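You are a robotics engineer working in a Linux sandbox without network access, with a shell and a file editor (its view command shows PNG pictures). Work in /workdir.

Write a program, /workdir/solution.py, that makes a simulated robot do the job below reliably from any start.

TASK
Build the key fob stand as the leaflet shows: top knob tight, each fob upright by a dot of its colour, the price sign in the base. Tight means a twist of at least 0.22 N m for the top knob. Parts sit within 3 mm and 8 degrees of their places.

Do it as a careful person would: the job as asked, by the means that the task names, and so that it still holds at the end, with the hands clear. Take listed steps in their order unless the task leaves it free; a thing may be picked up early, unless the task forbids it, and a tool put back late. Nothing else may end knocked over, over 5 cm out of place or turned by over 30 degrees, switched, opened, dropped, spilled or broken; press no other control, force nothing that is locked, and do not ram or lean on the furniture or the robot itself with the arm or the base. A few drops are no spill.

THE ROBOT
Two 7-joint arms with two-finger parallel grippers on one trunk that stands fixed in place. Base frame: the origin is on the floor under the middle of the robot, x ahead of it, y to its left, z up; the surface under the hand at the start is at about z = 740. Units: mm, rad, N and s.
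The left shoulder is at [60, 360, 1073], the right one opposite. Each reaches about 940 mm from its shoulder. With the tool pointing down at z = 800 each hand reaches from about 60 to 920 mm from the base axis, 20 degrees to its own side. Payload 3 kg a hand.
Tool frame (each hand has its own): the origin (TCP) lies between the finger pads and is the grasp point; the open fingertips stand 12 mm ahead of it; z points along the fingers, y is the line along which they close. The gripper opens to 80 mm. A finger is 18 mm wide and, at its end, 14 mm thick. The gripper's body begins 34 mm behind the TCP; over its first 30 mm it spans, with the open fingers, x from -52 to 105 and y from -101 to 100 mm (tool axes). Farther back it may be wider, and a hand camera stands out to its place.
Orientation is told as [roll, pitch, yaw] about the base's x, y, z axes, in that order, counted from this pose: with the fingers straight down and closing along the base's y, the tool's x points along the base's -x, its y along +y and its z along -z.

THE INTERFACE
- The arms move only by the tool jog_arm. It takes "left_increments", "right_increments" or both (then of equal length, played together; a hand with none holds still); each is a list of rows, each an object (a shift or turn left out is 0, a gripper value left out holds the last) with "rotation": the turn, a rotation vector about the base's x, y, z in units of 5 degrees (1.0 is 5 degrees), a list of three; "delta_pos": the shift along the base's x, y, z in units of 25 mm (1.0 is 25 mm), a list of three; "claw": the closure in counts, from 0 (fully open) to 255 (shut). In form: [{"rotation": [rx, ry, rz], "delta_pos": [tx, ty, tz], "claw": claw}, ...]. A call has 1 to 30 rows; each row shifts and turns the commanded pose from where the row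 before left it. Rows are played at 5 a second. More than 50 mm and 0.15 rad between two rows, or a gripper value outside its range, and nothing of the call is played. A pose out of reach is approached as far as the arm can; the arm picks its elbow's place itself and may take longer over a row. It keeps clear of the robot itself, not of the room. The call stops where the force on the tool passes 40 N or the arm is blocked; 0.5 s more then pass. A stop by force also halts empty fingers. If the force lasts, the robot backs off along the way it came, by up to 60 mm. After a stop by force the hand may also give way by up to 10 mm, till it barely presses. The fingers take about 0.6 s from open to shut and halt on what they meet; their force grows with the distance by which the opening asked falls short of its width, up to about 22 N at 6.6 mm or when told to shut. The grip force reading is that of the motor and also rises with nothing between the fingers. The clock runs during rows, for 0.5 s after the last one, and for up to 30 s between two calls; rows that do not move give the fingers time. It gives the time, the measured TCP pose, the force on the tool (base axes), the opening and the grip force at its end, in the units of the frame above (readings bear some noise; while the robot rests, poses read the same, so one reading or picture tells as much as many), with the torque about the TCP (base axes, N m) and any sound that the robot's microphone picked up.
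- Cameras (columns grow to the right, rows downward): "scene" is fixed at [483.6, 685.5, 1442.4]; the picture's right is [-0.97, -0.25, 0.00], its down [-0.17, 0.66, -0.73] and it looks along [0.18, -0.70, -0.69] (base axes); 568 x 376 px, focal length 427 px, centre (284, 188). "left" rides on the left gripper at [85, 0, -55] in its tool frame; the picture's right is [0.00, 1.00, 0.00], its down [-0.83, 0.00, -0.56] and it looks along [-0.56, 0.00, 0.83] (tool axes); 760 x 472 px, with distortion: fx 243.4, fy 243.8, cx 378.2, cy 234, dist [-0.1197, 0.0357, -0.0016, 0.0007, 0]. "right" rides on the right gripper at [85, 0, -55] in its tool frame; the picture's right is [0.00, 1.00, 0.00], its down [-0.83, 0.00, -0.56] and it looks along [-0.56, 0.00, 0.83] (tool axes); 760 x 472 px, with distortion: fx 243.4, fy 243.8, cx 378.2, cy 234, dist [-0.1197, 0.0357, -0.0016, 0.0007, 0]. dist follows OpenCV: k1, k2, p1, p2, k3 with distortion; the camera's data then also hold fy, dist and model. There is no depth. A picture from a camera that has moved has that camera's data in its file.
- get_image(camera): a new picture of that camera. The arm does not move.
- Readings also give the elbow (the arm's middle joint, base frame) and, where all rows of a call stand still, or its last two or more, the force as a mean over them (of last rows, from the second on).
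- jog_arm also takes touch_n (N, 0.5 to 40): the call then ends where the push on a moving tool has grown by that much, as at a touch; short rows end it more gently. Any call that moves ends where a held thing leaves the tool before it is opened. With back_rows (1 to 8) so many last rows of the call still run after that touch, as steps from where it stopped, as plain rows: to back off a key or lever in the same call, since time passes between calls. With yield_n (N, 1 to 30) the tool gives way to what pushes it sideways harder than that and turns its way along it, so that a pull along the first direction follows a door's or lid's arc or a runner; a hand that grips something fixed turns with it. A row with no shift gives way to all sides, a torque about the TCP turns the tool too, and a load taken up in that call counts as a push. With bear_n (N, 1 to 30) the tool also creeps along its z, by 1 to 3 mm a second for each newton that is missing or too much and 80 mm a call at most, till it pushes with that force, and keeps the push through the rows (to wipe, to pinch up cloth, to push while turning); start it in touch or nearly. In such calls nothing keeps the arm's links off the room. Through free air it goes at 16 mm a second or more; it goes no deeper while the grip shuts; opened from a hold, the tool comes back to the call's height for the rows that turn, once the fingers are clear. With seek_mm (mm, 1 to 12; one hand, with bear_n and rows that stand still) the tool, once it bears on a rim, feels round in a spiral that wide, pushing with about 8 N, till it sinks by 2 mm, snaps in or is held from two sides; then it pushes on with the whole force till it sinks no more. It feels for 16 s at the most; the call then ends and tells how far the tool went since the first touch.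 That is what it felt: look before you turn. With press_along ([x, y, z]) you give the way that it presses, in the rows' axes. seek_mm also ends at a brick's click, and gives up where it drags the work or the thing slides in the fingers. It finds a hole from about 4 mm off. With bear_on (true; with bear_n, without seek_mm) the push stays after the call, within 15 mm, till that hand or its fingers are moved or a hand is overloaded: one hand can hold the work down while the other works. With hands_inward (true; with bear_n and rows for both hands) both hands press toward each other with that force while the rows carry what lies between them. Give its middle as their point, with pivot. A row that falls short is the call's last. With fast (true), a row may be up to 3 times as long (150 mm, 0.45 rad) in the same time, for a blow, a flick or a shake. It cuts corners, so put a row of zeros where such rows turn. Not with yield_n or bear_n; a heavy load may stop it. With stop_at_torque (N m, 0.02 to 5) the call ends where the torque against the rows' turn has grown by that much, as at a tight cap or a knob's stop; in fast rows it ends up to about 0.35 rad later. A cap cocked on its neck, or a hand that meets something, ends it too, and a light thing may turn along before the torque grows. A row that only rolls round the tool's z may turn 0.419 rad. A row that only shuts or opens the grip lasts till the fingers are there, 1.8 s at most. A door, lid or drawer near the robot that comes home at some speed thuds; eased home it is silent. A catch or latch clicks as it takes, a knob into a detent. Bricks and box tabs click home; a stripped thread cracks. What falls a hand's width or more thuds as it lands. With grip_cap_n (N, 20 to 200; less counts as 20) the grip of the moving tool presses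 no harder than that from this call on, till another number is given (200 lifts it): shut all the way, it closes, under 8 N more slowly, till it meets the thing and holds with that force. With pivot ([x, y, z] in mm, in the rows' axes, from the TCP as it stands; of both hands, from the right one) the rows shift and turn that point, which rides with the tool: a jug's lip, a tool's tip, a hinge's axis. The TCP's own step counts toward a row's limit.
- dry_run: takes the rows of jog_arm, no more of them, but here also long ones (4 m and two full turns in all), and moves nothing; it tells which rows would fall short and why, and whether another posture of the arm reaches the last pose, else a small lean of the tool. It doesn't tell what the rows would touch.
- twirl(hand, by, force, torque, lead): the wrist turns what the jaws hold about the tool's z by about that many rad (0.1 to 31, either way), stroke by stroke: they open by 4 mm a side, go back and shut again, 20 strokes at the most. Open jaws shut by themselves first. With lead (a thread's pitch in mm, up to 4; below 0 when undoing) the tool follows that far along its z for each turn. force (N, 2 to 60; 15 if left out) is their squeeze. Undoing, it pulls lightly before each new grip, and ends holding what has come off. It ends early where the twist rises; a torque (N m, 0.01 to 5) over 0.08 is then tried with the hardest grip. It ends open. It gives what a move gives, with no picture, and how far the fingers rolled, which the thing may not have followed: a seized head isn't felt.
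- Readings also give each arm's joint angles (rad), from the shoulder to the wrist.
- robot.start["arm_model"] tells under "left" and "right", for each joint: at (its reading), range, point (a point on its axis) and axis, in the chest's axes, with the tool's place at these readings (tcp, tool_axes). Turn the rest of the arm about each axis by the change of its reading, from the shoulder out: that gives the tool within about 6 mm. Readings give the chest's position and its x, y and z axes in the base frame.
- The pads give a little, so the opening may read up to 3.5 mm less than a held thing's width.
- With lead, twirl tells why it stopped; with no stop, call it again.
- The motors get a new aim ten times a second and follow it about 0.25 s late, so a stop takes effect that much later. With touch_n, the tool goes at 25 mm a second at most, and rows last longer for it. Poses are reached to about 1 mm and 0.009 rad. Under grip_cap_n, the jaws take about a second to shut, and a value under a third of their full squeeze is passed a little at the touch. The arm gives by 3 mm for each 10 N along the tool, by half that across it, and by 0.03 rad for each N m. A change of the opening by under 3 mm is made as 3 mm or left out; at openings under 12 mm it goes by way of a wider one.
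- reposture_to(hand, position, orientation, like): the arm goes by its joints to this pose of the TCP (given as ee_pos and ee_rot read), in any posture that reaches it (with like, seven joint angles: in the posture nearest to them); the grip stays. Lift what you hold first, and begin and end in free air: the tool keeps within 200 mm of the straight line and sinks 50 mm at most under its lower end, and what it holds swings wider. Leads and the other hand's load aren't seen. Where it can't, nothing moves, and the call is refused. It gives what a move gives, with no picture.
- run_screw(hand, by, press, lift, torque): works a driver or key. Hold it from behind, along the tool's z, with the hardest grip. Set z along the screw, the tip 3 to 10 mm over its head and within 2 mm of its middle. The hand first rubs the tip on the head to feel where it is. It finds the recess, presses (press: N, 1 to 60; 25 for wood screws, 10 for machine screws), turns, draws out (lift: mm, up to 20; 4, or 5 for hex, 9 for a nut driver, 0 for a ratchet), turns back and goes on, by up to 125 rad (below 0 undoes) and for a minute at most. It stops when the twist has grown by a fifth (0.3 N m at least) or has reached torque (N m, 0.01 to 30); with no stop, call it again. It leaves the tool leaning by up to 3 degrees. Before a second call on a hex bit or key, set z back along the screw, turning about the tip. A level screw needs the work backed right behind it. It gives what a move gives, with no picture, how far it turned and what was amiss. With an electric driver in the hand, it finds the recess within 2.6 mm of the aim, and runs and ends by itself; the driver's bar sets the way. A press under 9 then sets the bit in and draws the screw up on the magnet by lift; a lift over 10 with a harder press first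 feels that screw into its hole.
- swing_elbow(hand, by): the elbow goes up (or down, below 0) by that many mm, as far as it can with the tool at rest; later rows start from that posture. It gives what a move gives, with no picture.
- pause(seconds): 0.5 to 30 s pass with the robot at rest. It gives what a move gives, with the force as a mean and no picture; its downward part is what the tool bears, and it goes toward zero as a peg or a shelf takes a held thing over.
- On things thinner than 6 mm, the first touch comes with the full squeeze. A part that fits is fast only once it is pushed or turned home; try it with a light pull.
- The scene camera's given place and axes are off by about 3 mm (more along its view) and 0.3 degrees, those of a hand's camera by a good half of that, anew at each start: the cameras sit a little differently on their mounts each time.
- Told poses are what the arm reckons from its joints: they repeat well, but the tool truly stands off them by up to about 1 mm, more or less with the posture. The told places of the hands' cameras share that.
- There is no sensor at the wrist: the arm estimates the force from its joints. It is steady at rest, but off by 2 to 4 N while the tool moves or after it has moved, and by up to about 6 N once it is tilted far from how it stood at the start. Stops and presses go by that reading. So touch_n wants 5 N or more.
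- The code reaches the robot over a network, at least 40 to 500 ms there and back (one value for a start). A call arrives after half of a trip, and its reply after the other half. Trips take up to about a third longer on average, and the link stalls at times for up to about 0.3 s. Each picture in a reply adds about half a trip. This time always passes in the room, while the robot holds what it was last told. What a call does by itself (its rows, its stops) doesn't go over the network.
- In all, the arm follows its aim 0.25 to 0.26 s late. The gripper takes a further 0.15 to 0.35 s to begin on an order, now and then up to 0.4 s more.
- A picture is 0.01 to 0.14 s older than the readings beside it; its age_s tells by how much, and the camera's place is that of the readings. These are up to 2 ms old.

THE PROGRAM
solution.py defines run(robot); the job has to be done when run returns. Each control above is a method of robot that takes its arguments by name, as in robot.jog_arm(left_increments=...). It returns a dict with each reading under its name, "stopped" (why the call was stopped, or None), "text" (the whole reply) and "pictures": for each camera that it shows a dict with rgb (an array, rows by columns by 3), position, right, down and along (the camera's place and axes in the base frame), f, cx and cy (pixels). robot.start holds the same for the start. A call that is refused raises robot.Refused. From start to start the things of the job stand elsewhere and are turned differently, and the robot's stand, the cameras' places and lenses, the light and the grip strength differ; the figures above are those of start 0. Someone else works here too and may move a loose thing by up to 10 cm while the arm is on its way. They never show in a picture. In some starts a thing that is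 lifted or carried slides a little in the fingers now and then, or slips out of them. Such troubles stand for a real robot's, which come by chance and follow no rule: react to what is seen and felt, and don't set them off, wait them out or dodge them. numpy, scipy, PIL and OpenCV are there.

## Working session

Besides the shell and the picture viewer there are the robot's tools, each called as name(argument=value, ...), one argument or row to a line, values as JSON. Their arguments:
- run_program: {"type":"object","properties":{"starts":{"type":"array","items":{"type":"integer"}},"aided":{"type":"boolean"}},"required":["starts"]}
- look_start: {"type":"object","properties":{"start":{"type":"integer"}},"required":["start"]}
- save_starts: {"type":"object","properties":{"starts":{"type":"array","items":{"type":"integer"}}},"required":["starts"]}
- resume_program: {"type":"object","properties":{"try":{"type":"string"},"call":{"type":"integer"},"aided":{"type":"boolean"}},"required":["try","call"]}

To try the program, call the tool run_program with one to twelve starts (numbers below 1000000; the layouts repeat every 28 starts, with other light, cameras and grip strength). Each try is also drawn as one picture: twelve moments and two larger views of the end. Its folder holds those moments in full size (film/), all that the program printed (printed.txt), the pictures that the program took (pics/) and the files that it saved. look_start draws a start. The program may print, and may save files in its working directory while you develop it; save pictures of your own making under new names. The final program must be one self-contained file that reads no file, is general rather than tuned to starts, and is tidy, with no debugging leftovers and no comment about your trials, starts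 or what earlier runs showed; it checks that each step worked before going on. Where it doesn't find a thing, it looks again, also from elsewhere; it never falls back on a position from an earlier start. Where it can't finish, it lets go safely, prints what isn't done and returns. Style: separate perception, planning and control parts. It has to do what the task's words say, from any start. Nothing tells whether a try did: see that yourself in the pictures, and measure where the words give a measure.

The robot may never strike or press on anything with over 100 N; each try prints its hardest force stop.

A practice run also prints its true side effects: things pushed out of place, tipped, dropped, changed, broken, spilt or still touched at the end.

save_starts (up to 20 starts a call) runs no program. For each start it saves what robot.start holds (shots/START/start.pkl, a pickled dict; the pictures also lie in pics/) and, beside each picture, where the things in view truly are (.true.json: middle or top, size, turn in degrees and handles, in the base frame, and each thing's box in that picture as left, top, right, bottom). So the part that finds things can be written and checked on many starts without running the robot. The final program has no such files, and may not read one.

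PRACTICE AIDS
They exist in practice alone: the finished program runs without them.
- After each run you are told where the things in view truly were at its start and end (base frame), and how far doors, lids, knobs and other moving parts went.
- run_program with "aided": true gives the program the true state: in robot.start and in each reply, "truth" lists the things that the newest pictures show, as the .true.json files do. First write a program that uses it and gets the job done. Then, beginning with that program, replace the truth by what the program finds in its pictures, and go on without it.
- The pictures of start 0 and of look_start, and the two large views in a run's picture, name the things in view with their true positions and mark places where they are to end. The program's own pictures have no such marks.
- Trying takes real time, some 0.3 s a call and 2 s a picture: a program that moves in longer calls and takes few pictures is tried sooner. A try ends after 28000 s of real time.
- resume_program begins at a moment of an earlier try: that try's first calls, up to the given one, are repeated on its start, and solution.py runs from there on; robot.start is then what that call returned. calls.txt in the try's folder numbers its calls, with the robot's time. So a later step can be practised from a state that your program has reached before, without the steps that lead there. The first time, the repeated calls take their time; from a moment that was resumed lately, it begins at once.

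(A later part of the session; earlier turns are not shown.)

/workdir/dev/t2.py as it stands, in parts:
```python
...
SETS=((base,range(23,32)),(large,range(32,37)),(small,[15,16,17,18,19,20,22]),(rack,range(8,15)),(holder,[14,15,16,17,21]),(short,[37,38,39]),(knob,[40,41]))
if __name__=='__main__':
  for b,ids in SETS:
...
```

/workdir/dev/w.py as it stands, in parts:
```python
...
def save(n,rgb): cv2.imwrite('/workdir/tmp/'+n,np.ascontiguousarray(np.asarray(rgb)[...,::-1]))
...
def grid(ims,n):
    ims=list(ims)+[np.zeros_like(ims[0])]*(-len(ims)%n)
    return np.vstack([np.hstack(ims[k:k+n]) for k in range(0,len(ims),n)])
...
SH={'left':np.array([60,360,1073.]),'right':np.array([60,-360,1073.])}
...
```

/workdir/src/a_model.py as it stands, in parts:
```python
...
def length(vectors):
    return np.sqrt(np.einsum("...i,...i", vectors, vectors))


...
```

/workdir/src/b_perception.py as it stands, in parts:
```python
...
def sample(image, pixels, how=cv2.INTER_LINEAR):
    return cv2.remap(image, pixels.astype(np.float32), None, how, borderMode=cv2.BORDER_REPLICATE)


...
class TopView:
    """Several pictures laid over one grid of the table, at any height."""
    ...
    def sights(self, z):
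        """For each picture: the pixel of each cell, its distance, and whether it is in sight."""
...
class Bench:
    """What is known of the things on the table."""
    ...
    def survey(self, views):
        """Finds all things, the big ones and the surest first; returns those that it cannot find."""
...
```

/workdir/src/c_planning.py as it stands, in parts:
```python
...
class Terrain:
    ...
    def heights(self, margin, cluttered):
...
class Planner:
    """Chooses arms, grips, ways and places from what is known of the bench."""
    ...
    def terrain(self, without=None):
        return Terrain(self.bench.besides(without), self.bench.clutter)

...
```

```bash
cd /workdir && cat src/c_planning.py; cat dev/w.py; cat dev/t9.py; cat dev/t10.py
```

```text
# =============================================================================
# Planning
# =============================================================================

TOOL_DOWN = np.diag([-1.0, 1.0, -1.0, 1.0])
FINGER_ROOM = 14.0      # the fingers open this much wider than what they take
STAND_LIFT = 12.0
STAND_SWEEP = 165.0     # free radius that the base needs to turn about its post


def tool_pose(position, yaw=0.0, pitch=0.0):
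    """With a positive pitch the hand leans so that its camera is on top."""
    return shift(*position) @ turn("z", yaw) @ turn("y", pitch) @ TOOL_DOWN


def lean_of(poses):
    """The shortest rotation from straight down to the way that the tool points."""
    pointing = poses[..., :3, 2]
    angle = np.arccos(np.clip(-pointing[..., 2:], -1, 1))
    return Rotation.from_rotvec(unit(np.cross(-UP, pointing)) * angle)


def levelled(pose):
    return shift(*pose[:3, 3]) @ turn("z", bearing(pose[:3, 0]))


def excess(value, start, scale):
    return (np.maximum(value - start, 0) / scale) ** 2


class Reach:
    """The posture that an arm takes for a tool pose with its elbow up, and ways between poses."""
    UPPER_ARM, FOREARM, FOREARM_KINK, WRIST_OFFSET, TOOL_LENGTH = 326.6, 392.8, np.radians(12.1), 88.0, 207.0

    def __init__(self, shoulder):
        self.shoulder = shoulder
        self.easy_yaw = -45.0 * np.sign(shoulder[1])

    def posture(self, poses):
        """The strain of each pose (infinite where it is out of reach) and points along the forearm."""
        pointing = poses[:, :3, 2]
        flange = poses[:, :3, 3] - self.TOOL_LENGTH * pointing
        offset = ahead = lean_of(poses).apply(unit((flange - self.shoulder) * (1, 1, 0)))
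        for _ in range(6):
            wrist = flange - self.WRIST_OFFSET * offset
            span = wrist - self.shoulder
            stretch = length(span)
            corner = (self.FOREARM ** 2 + stretch ** 2 - self.UPPER_ARM ** 2) / (2 * self.FOREARM * stretch)
            slope = np.arcsin(span[:, 2] / stretch) - np.arccos(np.clip(corner, -1, 1)) - self.FOREARM_KINK
            forearm = np.cos(slope)[:, None] * unit(span * (1, 1, 0)) + np.outer(np.sin(slope), UP)
            aside = forearm - (forearm * pointing).sum(1, keepdims=True) * pointing
            forward = (unit(aside) * ahead).sum(1)
            offset = unit(offset + unit(np.where(forward > -0.3, 1, -1)[:, None] * aside + 0.15 * ahead))
        camera_side = -poses[:, :3, 0]
        yaw = np.arctan2((np.cross(camera_side, offset) * pointing).sum(1), (camera_side * offset).sum(1))
        roll = np.abs(wrap(np.degrees(yaw) - self.easy_yaw))
        spare = self.UPPER_ARM + self.FOREARM - stretch
        strain = (excess(-spare, -45, 25) + excess(roll, 90, 60)
                  + np.minimum(excess(-length(aside), -0.5, 0.2) + excess(-forward, -0.4, 0.4), 4))
        strain[(spare < 4) | (roll > 155) | (pointing[:, 2] > -0.4)] = np.inf
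        limb = [flange] + [wrist - back * forearm for back in range(0, 300, 30)]
        return strain, np.stack(limb, 1)

    def coordinates(self, pose):
        """Position, lean and yaw; the yaw is counted so that the wrist's limit lies at its ends."""
        lean = lean_of(pose)
        easy = bearing(pose[:3, 3] - self.shoulder) + self.easy_yaw
        return np.r_[pose[:3, 3], lean.as_rotvec(degrees=True), easy + wrap(bearing(lean.inv().apply(-pose[:3, 0])) - easy)]

    def between(self, start, end, stride, swing=7.5, eased=False):
        """Poses from one pose to another, at most `stride` mm and `swing` degrees apart."""
        first, change = self.coordinates(start), self.coordinates(end) - self.coordinates(start)
        count = max(length(change[:3]) / stride, (length(change[3:6]) + abs(change[6])) / swing)
        if count < 1e-3:
            return []
        speeds = np.ones(int(np.ceil(count)))
        if eased and count > 0.3:
            speeds = np.r_[0.2, 0.6, speeds[1:], 0.6, 0.2]
        steps = first + np.outer(np.cumsum(speeds) / speeds.sum(), change)
        return [motion(step[:6]) @ tool_pose((0, 0, 0), step[6]) for step in steps]


class Terrain:
    """A height map of all that stands on the table."""

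    def __init__(self, bodies, clutter):
        self.known, self.clutter, self._maps = [], list(clutter), {}
        for body in bodies:
            for points in (apply(body.pose, solid.surface(8)) for solid in body.solids if not solid.is_mark):
                self.known.append((outline(points), points[:, 2].max()))

    def heights(self, margin, cluttered):
        if (margin, cluttered) not in self._maps:
            heights = np.full(np.diff(WORK_AREA)[::2].astype(int), TABLE_Z, np.float32)
            for corners, top in sorted(self.known + self.clutter * cluttered, key=lambda patch: patch[1]):
                cells = [np.int32(np.round(8 * (corners - WORK_AREA[::2])[:, ::-1]))]
                cv2.fillPoly(heights, cells, float(top), shift=3)
                if margin:
                    cv2.polylines(heights, cells, True, float(top), int(2 * margin), shift=3)
            self._maps[margin, cluttered] = heights
        return self._maps[margin, cluttered]

    def depth(self, points, margin, cluttered=True):
        """How deep each set of points sticks in things that are grown sideways by the margin."""
        heights = self.heights(margin, cluttered)
        rows, columns = (np.clip((points[..., axis] + (0.5 - WORK_AREA[2 * axis])).astype(int), 0, size - 1)
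                         for axis, size in enumerate(heights.shape))
        return (heights[rows, columns] - points[..., 2]).max(-1)


@lru_cache
def hand_points(opening, spacing):
    return make_hand(opening).surface(spacing)


def placed(poses, points):
    return np.float32(points) @ np.float32(poses[:, :3, :3].transpose(0, 2, 1)) + np.float32(poses[:, None, :3, 3])


@dataclass(eq=False)
class Seat:
    """A place for a part on its host."""
    host: Body
    local: np.ndarray
    entry: float            # this far above its seat the part begins to engage
    slides: bool = False    # on the post it may slide the rest of the way by itself

    def pose(self, above=0.0):
        """Upright, and in line with the point of entry."""
        return raised(levelled(self.host.pose @ self.local @ shift(z=self.entry)), above - self.entry)


@dataclass
class Transfer:
    """One way for one arm to take a part to a seat."""
    cost: float
    side: str
    part: Body
    grip: np.ndarray    # the tool's pose in the part's frame
    seat: Seat
    spin: float         # the part's turn on its seat
    drop: float         # how far above the seat it has to be let go

    def pick_pose(self):
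        return self.part.pose @ self.grip

    def place_pose(self, above):
        return self.seat.pose(above) @ turn("z", self.spin) @ self.grip


def stack_seat(bench, part):
    foot = BASE_THICKNESS + sum(below.height for below in bench.stack[:bench.stack.index(part)])
    if part is bench.knob:
        return Seat(bench.base, shift(z=foot + KNOB_THREAD), STUD_TOP - foot - KNOB_THREAD)
    return Seat(bench.base, shift(z=foot), POST_TOP - foot, slides=True)


def fob_seats(bench, colour):
    tier, distance, _, first = FOB_PLACES[colour]
    return [Seat(bench.named(tier), turn("z", angle) @ shift(distance, 0, DISC_THICKNESS - SLOT_DEPTH), SLOT_DEPTH)
            for angle in range(first, 360, 90)]


class Planner:
    """Chooses arms, grips, ways and places from what is known of the bench."""

    def __init__(self, bench, shoulders):
        self.bench = bench
        self.reach = {side: Reach(shoulder) for side, shoulder in shoulders.items()}

    def terrain(self, without=None):
        return Terrain(self.bench.besides(without), self.bench.clutter)

    def rate(self, poses, opening, terrain, rise=40.0):
        """For each arm, the cost of working at each pose and above it; infinite where it cannot."""
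        hand = placed(poses, hand_points(opening, 8))
        crowding = sum(np.clip((terrain.depth(hand, margin) + 4) / 12, 0, 1) * weight
                       for margin, weight in ((4, 4.0), (12, 1.5), (25, 0.7)))
        close = np.flatnonzero((terrain.depth(hand, 4, False) > -4) & (terrain.depth(hand, 0, False) < 0))
        crowding[terrain.depth(hand, 0, False) >= 0] = np.inf
        overlap = terrain.depth(placed(poses[close], hand_points(opening, 2.5)), 0, False)
        crowding[close] += np.where(overlap < 0, excess(overlap, -3, 2), np.inf)
        costs = {}
        for side, reach in self.reach.items():
            strain, limb = reach.posture(poses)
            costs[side] = crowding + np.maximum(strain, reach.posture(raised(poses, rise))[0])
            costs[side] += np.where(terrain.depth(limb, 55, False) > -50, np.inf, 0)
            costs[side] += 2.0 * (terrain.depth(limb, 80) > -65) + 1.0 * (terrain.depth(limb, 115) > -65)
        return costs

    def transfers(self, part, seats):
        """The ways to take the part to one of the seats, the best first."""
        flat = part.symmetry == 180
        pitches = (-24, -22, -27, -18, -45) if flat else (0, 15, 30, 45, -15, -30)
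        yaws, pitches = np.array(list(itertools.product(range(0, 360, 180 if flat else 15), pitches))).T
        grips = np.array([tool_pose(part.grip_height * UP, *angles) for angles in zip(yaws, pitches)])
        opening, terrain = part.grip_width + FINGER_ROOM, self.terrain(part)
        picks = self.rate(part.pose @ grips, opening, terrain)
        spins = yaws[None] - yaws[:, None]
        same_grip = (pitches[None] == pitches[:, None]) & (spins % (part.symmetry or 1) == 0)
        found = []
        for seat in seats:
            poses, drops = seat.pose() @ grips, np.zeros(len(grips))
            if seat.slides:
                overlap = terrain.depth(placed(poses, hand_points(opening, 6)), 4, False)
                drops = np.maximum(overlap + 6, 0)
                poses[:, 2, 3] += drops
            falls = np.where(drops > max(seat.entry - 15, 0), np.inf, excess(drops, 40, 75) * part.delicacy)
            swings = np.abs(wrap(bearing(seat.pose()[:3, 0]) + spins - bearing(part.pose[:3, 0])))
            for side, places in self.rate(poses, opening, terrain, 60).items():
                costs = picks[side][:, None] + places + falls + np.abs(pitches) / 150 + swings / 400
                costs[~same_grip] = np.inf
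                for pitch in set(pitches):
                    pick, place = divmod(np.argmin(np.where(pitches == pitch, costs, np.inf)), len(grips))
                    if pitches[place] == pitch and np.isfinite(costs[pick, place]):
                        found.append(Transfer(costs[pick, place], side, part, grips[pick], seat,
                                              spins[pick, place], drops[place]))
        return sorted(found, key=lambda transfer: transfer.cost)

    def route(self, side, start, end, opening, load=None):
        """Corners of a way up, across at the least safe height, and down."""
        reach, terrain = self.reach[side], self.terrain(load)
        points = hand_points(round(opening), 12)
        if load:
            points = np.vstack([points, apply(inverse(start), load.surface(12))])
        way = np.array([start] + reach.between(start, end, 15, 6))
        swept = placed(way, points)
        lift = np.max([terrain.depth(swept, 14) + 12, TABLE_Z + 66 - swept[..., 2].min(1),
                       terrain.depth(reach.posture(way)[1], 80, False) + 65], 0)
        height = (way[:, 2, 3] + lift).max()
        return [raised(pose, max(height - pose[2, 3], 0)) for pose in (start, end)] + [end]

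    def hover(self, pose, opening):
        """The lowest pose straight above this one at which the hand is clear of everything."""
        overlap = self.terrain().depth(placed(pose[None], hand_points(opening, 6)), 12, False)[0]
        return raised(pose, np.clip(overlap + 8, 25, 70))

    def viewpoint(self, side, target, aside=0.0, back=110.0, above=120.0):
        """A pose from which that hand's camera looks down on the target at a slant."""
        reach = self.reach[side]
        yaw = bearing(target - reach.shoulder) + aside
        pose = tool_pose(target + apply(turn("z", yaw), np.array([-back, 0, above])), yaw)
        pose = raised(pose, max(self.terrain().depth(placed(pose[None], hand_points(80, 12)), 25)[0] + 25, 0))
        inward = unit((reach.shoulder - pose[:3, 3]) * (1, 1, 0))
        return shift(*inward * max((reach.shoulder - pose[:3, 3]) @ inward - 760, 0)) @ pose

    def knob_strain(self, spots):
        """For each arm, the strain of turning the knob with the post at each spot."""
        poses = np.array([tool_pose((*spot, TABLE_Z + STUD_TOP + 30)) for spot in spots])
        return {side: reach.posture(poses)[0] for side, reach in self.reach.items()}

    def knob_in_reach(self):
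        return min(strain[0] for strain in self.knob_strain([self.bench.base.pose[:2, 3]]).values()) < 1.2

    def knob_grip(self, turn_by=0.0, spot=None):
        """The arm and the upright pose for turning the knob clockwise by that much, here and at the spot."""
        point = apply(self.bench.knob.pose, self.bench.knob.grip_height * UP)
        strains = self.knob_strain([point[:2], point[:2] if spot is None else spot])
        side = min(strains, key=lambda one: strains[one].max()
                   + length(self.reach[one].shoulder - self.bench.rack.middle) / 1000)
        reach = self.reach[side]
        return side, tool_pose(point, bearing(point - reach.shoulder) + reach.easy_yaw + turn_by / 2)

    def post_grips(self):
        """Arms and grips for lifting the base by its post, the best first."""
        base = self.bench.base
        grips = np.array([tool_pose(base.grip_height * UP, yaw, pitch)
                          for yaw in range(0, 360, 90) for pitch in range(-45, 50, 15)])
        terrain = Terrain([body for body in self.bench.bodies if body is not base], self.bench.clutter)
        rated = [(cost, side, grip) for side, costs in self.rate(base.pose @ grips, 40, terrain).items()
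                 for cost, grip in zip(costs, grips) if np.isfinite(cost)]
        return [(side, grip) for _, side, grip in sorted(rated, key=lambda one: one[0])]

    def stand_spot(self, room):
        """The handiest spot for the post that has this free radius and a free way to it, or None."""
        base, terrain = self.bench.base, self.terrain(self.bench.base)
        shifts = np.mgrid[-250:251:10, -300:301:10].reshape(2, -1).T
        spots = base.pose[:2, 3] + shifts
        inside = np.array([cv2.pointPolygonTest(self.bench.table, tuple(spot), True) for spot in spots])
        shoulder = min((reach.shoulder for reach in self.reach.values()),
                       key=lambda point: length(point - self.bench.rack.middle))
        strain = np.minimum(*self.knob_strain(spots).values())
        costs = 2 * strain + length(shifts) / 150 + excess(length(spots - shoulder[:2]), 700, 120)
        usable = (strain < 0.9) & (inside > min(110, inside[len(spots) // 2] - 1))
        usable &= terrain.depth(np.c_[spots, np.full(len(spots), TABLE_Z)][:, None], room) <= 0
        points = np.vstack([body.surface(10) for body in base.family()])
        for index in np.flatnonzero(usable)[np.argsort(costs[usable])]:
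            way = points + np.linspace(0, 1, 21)[:, None, None] * np.r_[shifts[index], 0]
            if terrain.depth(way[1:], 3).max() < 4 and terrain.depth(way[-1], 10) < 4:
                return spots[index]
        return None

    def stand_turn(self, spot, groups):
        """The clockwise turn at that spot that brings most of the next seats within easy reach."""
        base = self.bench.base
        side = min(self.reach, key=lambda one: length(self.reach[one].shoulder - self.bench.rack.middle))
        start, grip, best = base.pose, tool_pose(self.bench.fobs[0].grip_height * UP, 180, -24), []
        for angle in range(0, 286, 15):
            base.move_to(shift(*spot, TABLE_Z) @ turn("z", bearing(start[:3, 0]) - angle))
            terrain, gain = self.terrain(), -angle / 720
            for seats in groups:
                places = [seat.pose()[:3, 3] for seat in seats]
                poses = np.array([shift(*place) @ turn("z", bearing(place - base.middle)) @ grip for place in places])
                strain, limb = self.reach[side].posture(poses)
                easy = (strain < 4.5) & (terrain.depth(limb, 55, False) < -52)
                easy &= np.isfinite(self.reach[side].posture(shift(*12 * unit(base.middle - self.reach[side].shoulder))
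                                                             @ poses)[0])
                gain += (1 - strain[easy] / 20).sum()
                if not easy.all():
                    break
            best.append((gain, angle))
        base.move_to(start)
        return max(best)[1]


import sys,pickle,json,glob,time,numpy as np,cv2
np.set_printoptions(precision=2,suppress=True,linewidth=200)
for _f in sorted(glob.glob('/workdir/src/*.py')): exec(compile(open(_f).read(),_f,'exec'),globals())
def save(n,rgb): cv2.imwrite('/workdir/tmp/'+n,np.ascontiguousarray(np.asarray(rgb)[...,::-1]))
def gam(im,g=0.7): return (255*(np.clip(im,0,255)/255.)**g).astype(np.uint8)
M3={'left':[-1.84,.76,-4.37,-2.02,.5,.54],'right':[-1.11,1.66,4.73,.04,.29,-2.67]}
def tool(l):
    T=np.eye(4); T[:3,:3]=l['R']; T[:3,3]=l['p']; return T
def view3(l,tone=(4.6,-.06,-.1)):
    v=View(l['pic'],make_hand(l['w'],tool(l)),np.zeros(3),np.array(tone,np.float32)); m=np.array(M3[l['side']])
    v.origin=v.origin+v.axes.T@m[:3]; v.axes=Rotation.from_rotvec(m[3:]/1000).as_matrix().T@v.axes; return v
def overlay(v,bodies,others=(),z=3,size=None,allv=False):
    if allv: P=np.vstack([apply(b.pose,s.edges(1.5,apply(inverse(b.pose),v.origin))[0]) for b in bodies for s in b.solids])
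    else: P=visible_edges(v,bodies,Scene(list(bodies)+[o for o in others if o not in bodies]+[v.hand]))[0]
    uv=v.project(P); uv=uv[v.shows(uv)]
    c=(uv.min(0)+uv.max(0))/2 if len(uv) else np.array([380,236.])
    if size: z=min(8,size/(np.ptp(uv,axis=0).max()+20)) if len(uv) else 1; w=h=size
    else: w,h=(int(k*z) for k in v.rgb.shape[1::-1]); c=np.array(v.rgb.shape[1::-1])/2
    A=np.array([[z,0,w/2-z*c[0]],[0,z,h/2-z*c[1]]])
    im=gam(cv2.warpAffine(v.rgb,A,(w,h),flags=cv2.INTER_CUBIC),0.6)
    for p in uv*z+A[:,2]: cv2.circle(im,(int(round(p[0])),int(round(p[1]))),1,(255,255,0),-1)
    return im
def grid(ims,n):
    ims=list(ims)+[np.zeros_like(ims[0])]*(-len(ims)%n)
    return np.vstack([np.hstack(ims[k:k+n]) for k in range(0,len(ims),n)])
def truth(layout):
    T={}
    for c in ('scene','left','right'):
        for t in json.load(open(f'/workdir/shots/{layout%28}/pics/000_{c}.true.json'))['things']:
            l=T.setdefault(t['name'],[])
            if not any(np.allclose(t['centre'],o['centre'],atol=2) for o in l): l.append(t)
    return T
def at(x,y,yaw=0,z=740): return shift(x,y,z)@turn('z',yaw)
def show(T): return np.r_[T[:3,3],Rotation.from_matrix(T[:3,:3]).as_euler('xyz',degrees=True)]
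def survey(s):
    S=pickle.load(open(f'/workdir/data/survey{s}.pkl','rb')); st=pickle.load(open(f'/workdir/shots/{s%28}/start.pkl','rb')); V=[]
    for side in ('left','right'):
        c=Camera(st['pictures'][side],tool(dict(p=st[side+'_ee_pos'],R=Rotation.from_euler('xyz',st[side+'_ee_rot']).as_matrix()@np.diag([-1.,1,-1]))))
        sh=[(l['pic'],l['w']) for l in S if l['side']==side]; c.calibrate(sh); V+=[c.view(*x) for x in sh]
    return V
def kit(): return [make_base(),make_rack(),make_tier('large tier',190),make_tier('small tier',112),make_holder(),make_sleeve('orange sleeve','orange',44),make_sleeve('long sleeve','walnut',54),make_sleeve('short sleeve','walnut',20),make_knob()]
def render(v,bodies):
    px=np.stack(np.meshgrid(np.arange(760),np.arange(472)),-1)
    flat=cv2.undistortPointsIter(((px-v.centre)/v.focal).reshape(-1,1,2),np.eye(3),v.distortion,None,None,(3,30,1e-7))
    d,c=Scene(bodies).cast(v.origin,unit(np.c_[flat[:,0],np.ones(len(flat))])@v.axes); return d.reshape(472,760),c.reshape(472,760)
def world(s):
    P=pickle.load(open(f'/workdir/data/poses{s}.pkl','rb')); K=kit()
    for b in K: b.move_to(P[b.name])
    return K
SH={'left':np.array([60,360,1073.]),'right':np.array([60,-360,1073.])}
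def ang(T): return Rotation.from_matrix((T@TOOL_DOWN)[:3,:3]).as_euler('xyz',degrees=True).round().astype(int)[1:]
def desc(t): return f"{t.side[0]} c{t.cost:.1f} {ang(t.pick_pose())}>{ang(t.place_pose(0))[1]} d{t.drop:.0f}"
exec(open('dev/w.py').read())
for s in map(int,sys.argv[1:]):
    B=Bench(); t=time.time(); miss=B.survey(survey(s)); T=truth(s)
    print(s,[b.name for b in miss],[round(length(b.middle[:2]-T[b.name][0]['centre'][:2])) for b in B.stack[:-1]],round(time.time()-t,1))
    pickle.dump(([b.pose for b in B.bodies],B.clutter,B.table),open(f'data/bench{s}.pkl','wb'))
exec(open('dev/w.py').read())
for s in map(int,sys.argv[1:]):
    B=Bench(); P,B.clutter,B.table=pickle.load(open(f'data/bench{s}.pkl','rb'))
    for b,p in zip(B.bodies,P): b.pose=p
    pl=Planner(B,SH); out=[]; t0=time.time()
    for part in B.stack:
        if not pl.knob_in_reach():
            spot=pl.stand_spot(0); out.append(f'MOVE {None if spot is None else spot-B.base.pose[:2,3]} {len(pl.post_grips())}')
            if spot is not None: B.base.move_to(shift(*(spot-B.base.pose[:2,3]))@B.base.pose)
        seat=stack_seat(B,part); tr=pl.transfers(part,[seat]); out.append(desc(tr[0]) if tr else 'NONE '+part.name)
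        part.move_to(seat.pose(-6*(part is B.knob))); B.set_host(part,B.base)
    print(s,' | '.join(out),'%.1fs'%(time.time()-t0)); out=[]; t0=time.time()
    groups=[([f for f in B.fobs if f.name.startswith(c)],fob_seats(B,c)) for c in FOB_PLACES]+[([B.sign],[Seat(B.base,SIGN_SLOT,SLOT_DEPTH)])]
    turned=False
    while groups:
        parts,seats=groups[0]
        tr=pl.transfers(parts[0],seats)
        if not tr:
            spot=pl.stand_spot(STAND_SWEEP)
            if turned or spot is None: out.append(f'STUCK {spot}'); break
            a=pl.stand_turn(spot,[g[1] for g in groups]); out.append(f'T{a}{(spot-B.base.pose[:2,3]).astype(int)}'); turned=True
            B.base.move_to(shift(*spot,740)@turn('z',bearing(B.base.pose[:3,0])-a)); continue
        turned=False; t=tr[0]; out.append(f'{t.part.name[0]}{t.side[0].upper()}{t.cost:.0f}/{-ang(t.pick_pose())[0]}'); t.part.move_to(t.seat.pose()); B.set_host(t.part,t.seat.host); parts.remove(t.part); seats.remove(t.seat)
        if not seats: groups.pop(0)
    print('    ',*out,'%.1fs'%(time.time()-t0))
```

```bash
cd /workdir && python3 - <<'E'
s=open('src/a_model.py').read()
s=s.rstrip('\n')+'''

    def covers(self, point, margin=5.0):
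        local = np.einsum("sji,sj->si", self.axes, point - self.centres)
        local[self.round, :2] = length(local[self.round, :2])[:, None]
        return bool((np.abs(local) < self.half + margin).all(1).any())


'''
open('src/a_model.py','w').write(s)
E
(python3 dev/t9.py 28 29 30 31 32 33 & python3 dev/t9.py 34 35 36 37 38 39; wait) && python3 dev/t10.py 28 29 30 31 32 33 34 35 36 37 38 39
```

```text
28 [] [2, 1, 2, 1, 2] 11.4
29 [] [1, 0, 1, 1, 1] 11.1
30 [] [1, 1, 1, 0, 1] 9.0
31 [] [1, 0, 1, 1, 1] 10.0
32 [] [1, 1, 1, 1, 1] 9.6
33 [] [1, 2, 1, 1, 1] 10.2
34 [] [1, 1, 1, 2, 1] 11.2
35 [] [1, 2, 2, 2, 1] 9.5
36 [] [2, 2, 2, 2, 2] 9.4
37 [] [0, 1, 0, 2, 0] 10.7
38 [] [1, 1, 0, 1, 1] 11.4
39 [] [0, 1, 1, 0, 1] 9.6
28 r c2.8 [0 0]>1 d145 | l c3.5 [-15 -61]>-59 d111 | r c0.9 [-15  45]>46 d65 | r c0.7 [  0 134]>151 d27 | l c1.0 [  30 -120]>-149 d0 | r c0.4 [0 0]>1 d0 1.3s
     rL10/27 rR9/24 rL9/22 T90[ 0 19] rR9/27 bL10/27 bL10/24 bR11/24 T135[0 0] bR9/27 gL2/27 gL3/27 gR6/22 T135[0 0] gR3/22 sR4/27 3.1s
29 l c2.8 [  15 -105]>-115 d145 | l c3.4 [ 0 15]>5 d111 | r c0.9 [-15  30]>35 d65 | r c1.5 [-15  67]>50 d27 | l c0.8 [ -15 -120]>-115 d0 | l c0.4 [0 0]>5 d0 1.4s
     rL9/27 rR10/24 rR10/24 T60[-60  10] rR10/27 bL9/27 bR10/24 bR10/24 T90[0 0] bR9/27 gL4/27 gR5/22 gR6/22 T105[0 0] gR2/22 sR3/18 3.3s
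30 l c2.8 [ 15 -90]>-101 d145 | l c3.5 [  15 -136]>-116 d111 | l c0.8 [0 0]>4 d65 | r c1.6 [-15  46]>34 d27 | l c0.8 [  15 -105]>-101 d0 | l c2.0 [  45 -105]>-116 d0 1.4s
     rL10/27 rR9/24 rR10/24 T45[-80  19] rR9/27 bL10/27 bR10/24 bR10/24 T90[0 0] bR9/27 gL2/22 gL2/22 gL2/22 gR2/22 T105[0 0] sR4/18 3.2s
31 l c3.1 [ 15 -90]>177 d145 | r c3.5 [-15  71]>87 d111 | r c0.9 [15  0]>-3 d65 | r c0.7 [ 0 -4]>-3 d27 | r c0.7 [ 0 15]>12 d0 | r c0.4 [0 0]>-3 d0 1.3s
     rL9/27 rL9/24 rR10/24 T90[-10  40] rR9/27 bL11/27 bR11/24 bR11/24 T120[0 0] bR9/27 gR6/22 gR5/22 gR5/22 T90[0 0] gR2/22 sR4/27 3.1s
32 l c2.8 [ -15 -105]>-111 d145 | l c3.4 [   0 -117]>-141 d111 | l c0.9 [0 0]>-6 d65 | r c4.1 [ 30 152]>-171 d24 | l c0.8 [0 0]>-6 d0 | l c1.9 [ 15 -45]>-111 d0 1.4s
     rL10/27 rL12/24 T120[-100    0] rR10/24 rL10/24 bL9/27 bR10/24 bR10/24 T75[0 0] bR12/24 gL2/22 gL4/27 gR6/22 gR5/22 T15[0 0] sR3/18 3.3s
33 MOVE None 12 | r c4.2 [ 30 150]>169 d142 | MOVE None 12 | l c8.2 [  45 -170]>169 d91 | MOVE [-40. 250.] 12 | l c1.8 [   0 -120]>-116 d65 | NONE small tier | l c0.8 [-15 -75]>-71 d0 | l c2.6 [  0 -75]>-71 d0 2.0s
     rL12/24 T0[ -40 -209] rR10/24 rR11/24 T60[0 0] rR12/24 bR13/27 bR10/24 T165[0 0] bR10/24 bR12/24 gR6/22 gR6/22 T135[0 0] gR4/22 gR3/22 sR4/18 3.6s
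34 l c2.8 [-15 -90]>-82 d145 | l c3.5 [-15 -57]>-67 d111 | NONE long sleeve | r c3.6 [-30  58]>38 d24 | l c0.9 [  15 -120]>-142 d0 | l c1.3 [ 15 -60]>-157 d0 1.5s
     rL9/27 rR10/24 rR10/24 T60[-110   20] rR12/24 bL9/27 bR10/24 bR10/24 T75[0 0] bR11/24 gL2/27 gL4/27 gR5/22 gR4/22 T105[0 0] sR3/18 3.5s
35 l c2.8 [15 15]>11 d145 | l c3.5 [   0 -121]>-79 d111 | l c0.9 [15 15]>11 d65 | l c3.5 [  30 -171]>-139 d24 | l c0.8 [15  0]>-4 d0 | l c1.0 [15  0]>-4 d0 1.7s
     rL10/27 rR10/24 rL15/24 T0[-100  -50] rR12/24 bL10/27 bL10/24 bR11/24 bR14/24 gL2/27 gL3/27 gL3/27 gR3/22 sR5/18 3.2s
36 MOVE [-40. -50.] 21 | l c5.1 [  30 -180]>177 d142 | l c3.6 [-15 -38]>-33 d111 | r c0.9 [0 0]>-3 d65 | r c1.9 [ 30 160]>147 d24 | l c0.9 [-30 -75]>-78 d0 | l c1.4 [-15 -75]>-33 d0 1.4s
     rL9/27 rL9/24 T60[-50  79] rR9/24 rL14/27 bL9/27 bR10/24 bR10/24 T75[0 0] bR9/27 gL4/27 gR6/22 gR5/22 T105[0 0] gR2/22 sR3/18 3.0s
37 r c2.7 [0 0]>5 d145 | l c3.6 [-15 -50]>-25 d111 | l c3.3 [-30 -45]>-55 d62 | r c0.8 [  0 127]>125 d27 | l c0.9 [-30 -75]>-70 d0 | l c2.1 [-15 -75]>-40 d0 1.4s
     rL10/27 rR9/24 rL10/24 T60[-10   0] rR12/27 bL11/24 bR10/24 bL16/22 T75[0 0] bR9/27 gL2/24 gL4/27 gR5/22 T105[0 0] gR3/22 sR10/27 3.5s
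38 MOVE None 4 | l c5.1 [  45 -105]>-167 d125 | MOVE None 4 | l c4.7 [  45 -118]>-167 d91 | MOVE [-80. 130.] 4 | l c0.9 [-15 -75]>-77 d65 | NONE small tier | l c0.8 [  15 -105]>-122 d0 | l c2.0 [  0 -15]>-17 d0 2.0s
     rL11/27 rL12/24 rL16/27 T60[ -49 -110] rR12/24 bL11/27 bR11/24 T135[0 0] bR13/24 bR12/24 gR6/27 gR6/22 T150[0 0] gR6/22 gR4/22 sR3/27 2.9s
39 r c2.7 [ 0 60]>55 d145 | l c3.6 [-15 -33]>-65 d111 | r c0.8 [ 0 15]>10 d65 | r c0.8 [0 5]>40 d27 | l c0.9 [ 15 -90]>-125 d0 | l c0.4 [0 0]>-5 d0 1.4s
     rL10/27 rR11/24 rR11/24 T135[-20  20] rR9/27 bL10/27 bR10/24 bR11/24 T135[0 0] bR9/27 gL3/22 gL5/27 gR4/22 T225[0 0] gR2/22 sR3/18 3.4s
```

```bash
cd /workdir && cat dev/exlib.py dev/ex8.py; ls runs/011_start3 runs/011_start3/* | head -40; ls start0/pics
```

```text
import numpy as np, time, pickle
from scipy.spatial.transform import Rotation as Rot
np.set_printoptions(precision=2,suppress=True,linewidth=200)
_f=open('log.txt','w')
import builtins
def print(*a): builtins.print(*a,file=_f,flush=True)
R0=np.diag([-1.,1,-1])
def rpy(r,p,y): return Rot.from_euler('xyz',[r,p,y],degrees=True).as_matrix()@R0
class Arm:
    def __init__(s,robot,side):
        s.r=robot; s.side=side; s.upd(robot.start); s.sync()
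    def sync(s): s.cp=s.p.copy(); s.cR=s.R.copy()
    def upd(s,d):
        s.d=d
        s.p=np.array(d[s.side+'_ee_pos']); s.R=Rot.from_euler('xyz',d[s.side+'_ee_rot']).as_matrix()@R0
        s.F=np.array(d[s.side+'_contact_force']); s.T=np.array(d[s.side+'_wrist_torque']); s.w=d[s.side+'_width']; s.q=np.array(d[s.side+'_joint angles'])
    def rows(s,p,R=None,step=40.,astep=0.13,claw=None):
        R=s.cR if R is None else R
        dp=np.array(p,float)-s.cp; rv=Rot.from_matrix(R@s.cR.T).as_rotvec(); s.cp=np.array(p,float); s.cR=R
        n=max(1,int(np.ceil(max(np.linalg.norm(dp)/step,np.linalg.norm(rv)/astep))))
        row={'delta_pos':list(dp/n/25),'rotation':list(np.degrees(rv)/n/5)}
        if claw is not None: row['claw']=claw
        return [dict(row) for _ in range(n)]
    def jog(s,rows,**k):
        for i in range(0,len(rows),30):
            t=time.time()
            d=s.r.jog_arm(**{s.side+'_increments':rows[i:i+30]},**k); s.upd(d)
            print(s.side,'t',d['t'],'p',s.p,'rot',np.degrees(d[s.side+'_ee_rot']),'F',s.F,'T',s.T,'w',s.w,'g',d[s.side+'_grasp_force'],'stop',d['stopped'],list(d['pictures']),'%.1fs'%(time.time()-t))
            s.extra(d)
            if d['stopped'] or 'bear_n' in k: s.sync(); break
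        return d
    def extra(s,d):
        for k in d:
            if not(k.startswith('left') or k.startswith('right') or k.startswith('chest') or k in('t','text','stopped','pictures')): print('      +',k,d[k])
        for l in d['text'].split('\n'):
            if l.split(':')[0] not in d: print('      >',l)
    def fine(s,p,R,n=3):
        s.go(p,R)
        for i in range(n):
            if np.linalg.norm(s.p-p)<0.25: break
            s.go(p,R)
    def twirl(s,**k):
        d=s.r.twirl(hand=s.side,**k); s.upd(d); s.sync(); print('twirl',k,'t',d['t'],s.p,np.degrees(d[s.side+'_ee_rot']),s.F,s.T,s.w,d['stopped']); s.extra(d); return d
    def go(s,p,R=None,step=40.,claw=None,**k):
        d=s.jog(s.rows(p,R,step,claw=claw),**k); print('    err',s.p-np.array(p)); return d
    def grip(s,w):
        return s.jog([{'claw':int(round(255*(1-w/80)))}])
    def pic(s,cam=None):
        t=time.time(); d=s.r.get_image(camera=cam or s.side); print('pic %.1fs'%(time.time()-t)); return d
    def look(s,campos,R):
        s.go(np.array(campos)-R@np.array([85.,0,-55]),R); return s.pic()
def run(robot):
    L=Arm(robot,'left'); A=Arm(robot,'right'); LOG=[]
    def pic(a,tag):
        p=a.pic()['pictures'][a.side]; LOG.append(dict(tag=tag,side=a.side,pic=p,p=a.p,R=a.R,q=a.q,w=a.w,elbow=a.d[a.side+'_elbow']))
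    def at(a,tag,p,pitch,yaw,**k): a.go(p,rpy(0,pitch,yaw),**k); pic(a,tag)
    at(L,'f',[540,470,1080],0,0); at(A,'f',[540,-300,1080],0,0)
    for w in (55,40,20):
        L.grip(w); pic(L,'f'); A.grip(w); pic(A,'f')
    L.grip(55); A.grip(55)
    at(A,'rack',[560,-325,900],0,0)
    at(A,'rack',[525,-325,835],-22,-4)
    at(A,'rack',[530,-263,835],-22,-4)
    at(A,'fob',[530,-263,784],-22,-4)
    at(A,'rack',[530,-263,850],-22,-4)
    at(A,'rack',[590,-380,850],0,86)
    at(A,'sign',[740,-400,880],0,86)
    at(A,'sign',[740,-420,830],0,86)
    at(A,'sign',[740,-420,850],0,176)
    at(A,'small',[776,-295,840],0,176)
    at(A,'small',[776,-295,830],45,180)
    at(A,'small',[776,-295,790],45,180)
    at(A,'small',[776,-295,860],20,180)
    A.go([760,-350,860],rpy(0,0,90))
    at(A,'sign',[740,-420,840],-10,-4)
    at(A,'small',[776,-295,830],0,0)
    A.go([720,-295,1000],rpy(0,0,0))
    at(A,'post',[703.5,-113,1000],0,0)
    at(A,'post',[703.5,-113,965],0,0)
    at(A,'post',[703.5,-113,975],0,90)
    at(A,'post',[703.5,-113,975],0,180)
    at(A,'post',[703.5,-113,975],45,190)
    at(A,'post',[703.5,-113,975],45,150)
    at(A,'post',[703.5,-113,975],45,110)
    A.go([703.5,-113,1000],rpy(0,0,90))
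    at(A,'slot',[585,-107,1000],0,0)
    at(A,'slot',[585,-107,840],0,0)
    A.go([585,-107,1000]); A.go([500,-430,1050])
    at(L,'large',[696,99,1000],0,0)
    at(L,'large',[696,99,840],0,0)
    at(L,'large',[696,99,840],0,-90)
    at(L,'large',[696,99,840],0,-180)
    at(L,'large',[696,99,820],45,-195)
    at(L,'short',[698,306,800],45,-185)
    at(L,'short',[698,306,800],0,-90)
    at(L,'short',[698,306,800],0,0)
    L.go([698,306,850])
    at(L,'orange',[548,163,820],0,0)
    at(L,'knob',[531,76,800],0,0)
    pickle.dump(LOG,open('log.pkl','wb'))
runs/011_start3/calls.txt
runs/011_start3/film.png
runs/011_start3/log.pkl
runs/011_start3/log.txt
runs/011_start3/printed.txt
runs/011_start3/solution.py

runs/011_start3:
calls.txt
film
film.png
log.pkl
log.txt
pics
printed.txt
solution.py

runs/011_start3/film:
00_0s.png
01_10s.png
02_21s.png
03_32s.png
04_45s.png
05_58s.png
06_64s.png
07_76s.png
08_87s.png
09_99s.png
10_113s.png
11_126s.png

runs/011_start3/pics:
000_left.json
000_left.png
000_right.json
000_right.png
000_scene.json
000_scene.png
002_left.json
002_left.png
000_left.json
000_left.png
000_right.json
000_right.png
000_scene.json
000_scene.png
```

View /workdir/start0/pics/000_scene.png

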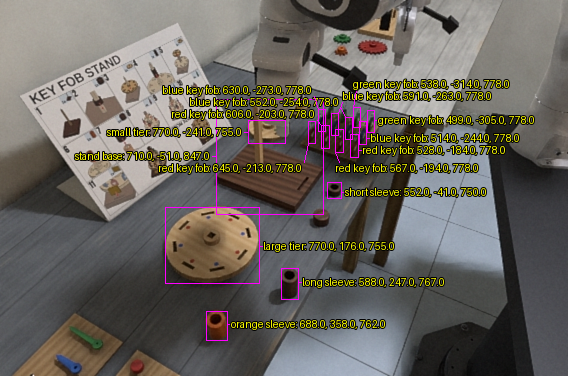

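```bash
cd /workdir && cat > dev/t11.py <<'E'
exec(open('dev/w.py').read())
def load(s):
    B=Bench(); P,B.clutter,B.table=pickle.load(open(f'data/bench{s}.pkl','rb'))
    for b,p in zip(B.bodies,P): b.pose=p
    return B
def draw(B,title=''):
    pl=Planner(B,SH); T=pl.terrain(); h=T.heights(0,False)-740; c=T.heights(0,True)-740
    im=np.dstack([np.where(c>0,70+c*0.8,20),np.where(h>0,100+h*0.7,20),np.where(h>0,100+h*.7,20)]).clip(0,255).astype(np.uint8).copy()
    px=lambda p:(int(p[1]-WORK_AREA[2]),int(p[0]-WORK_AREA[0]))
    for s in SH.values():
        for r in (780,860): cv2.circle(im,px(s),r,(0,160,0) if r==780 else (0,80,0),1)
    cv2.polylines(im,[np.array([px(p) for p in B.table])],True,(0,0,255),1)
    im=np.ascontiguousarray(im[::-1,::-1]); H,W=im.shape[:2]
    for b in B.stack:
        x,y=px(b.middle); cv2.putText(im,b.name[:5],(W-x+15,H-y),0,0.7,(255,255,0),2)
    cv2.putText(im,title,(20,40),0,1.2,(255,255,255),2)
    return cv2.resize(im,None,fx=.5,fy=.5,interpolation=cv2.INTER_AREA)
if __name__=='__main__' and len(sys.argv)>1 and sys.argv[0].endswith('t11.py'):
    save('lay.png',grid([draw(load(s),str(s)) for s in map(int,sys.argv[1:])],2))
E
python3 dev/t11.py 33 34 38 36
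```

```text
(no output)
```

View /workdir/tmp/lay.png

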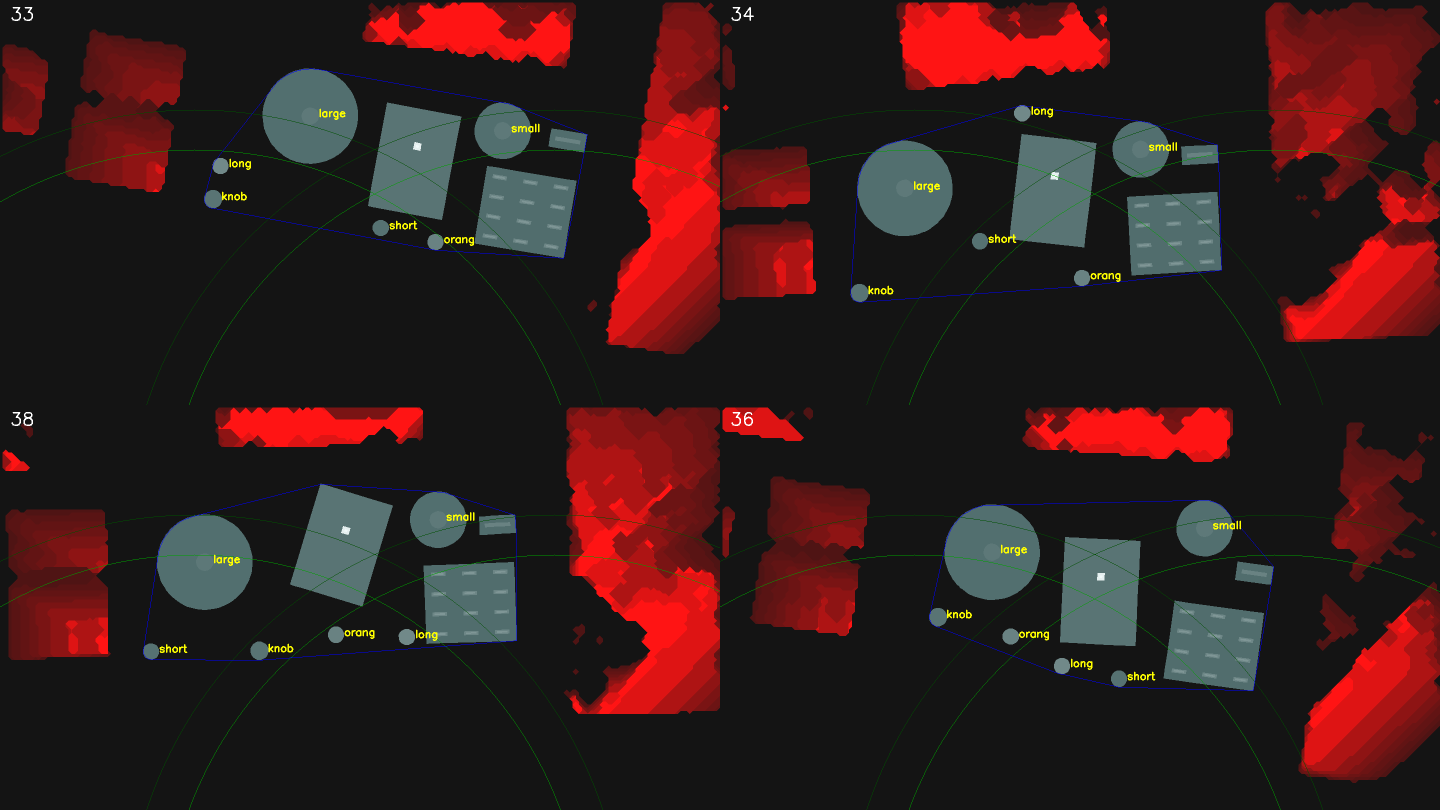

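```bash
cd /workdir && cat > dev/t12.py <<'E'
exec(open('dev/t11.py').read())
ims=[]
for s in map(int,sys.argv[1:]):
    V=survey(s); B=load(s); A=(280,1140,-690,750); tv=TopView(V,A,3); tot=0; W=1e-6
    for v,px,d,seen in tv.sights(740):
        w=(seen*(300/d)**3)[...,None]; tot=tot+w*sample(v.rgb,px)*np.exp(4.5-v.table_tone[0]); W=W+w
    im=gam(tot/W,.8).copy(); px=lambda p:(int((p[1]-A[2])/3),int((p[0]-A[0])/3))
    cv2.polylines(im,[np.array([px(p) for p in B.table])],True,(0,0,255),1)
    im=np.ascontiguousarray(im[::-1,::-1]); cv2.putText(im,str(s),(10,20),0,.6,(255,255,0),2); ims.append(im)
save('ortho.png',grid(ims,3))
E
python3 dev/t12.py 28 29 30 31 32 33 34 35 36 37 38 39
```

```text
(no output)
```

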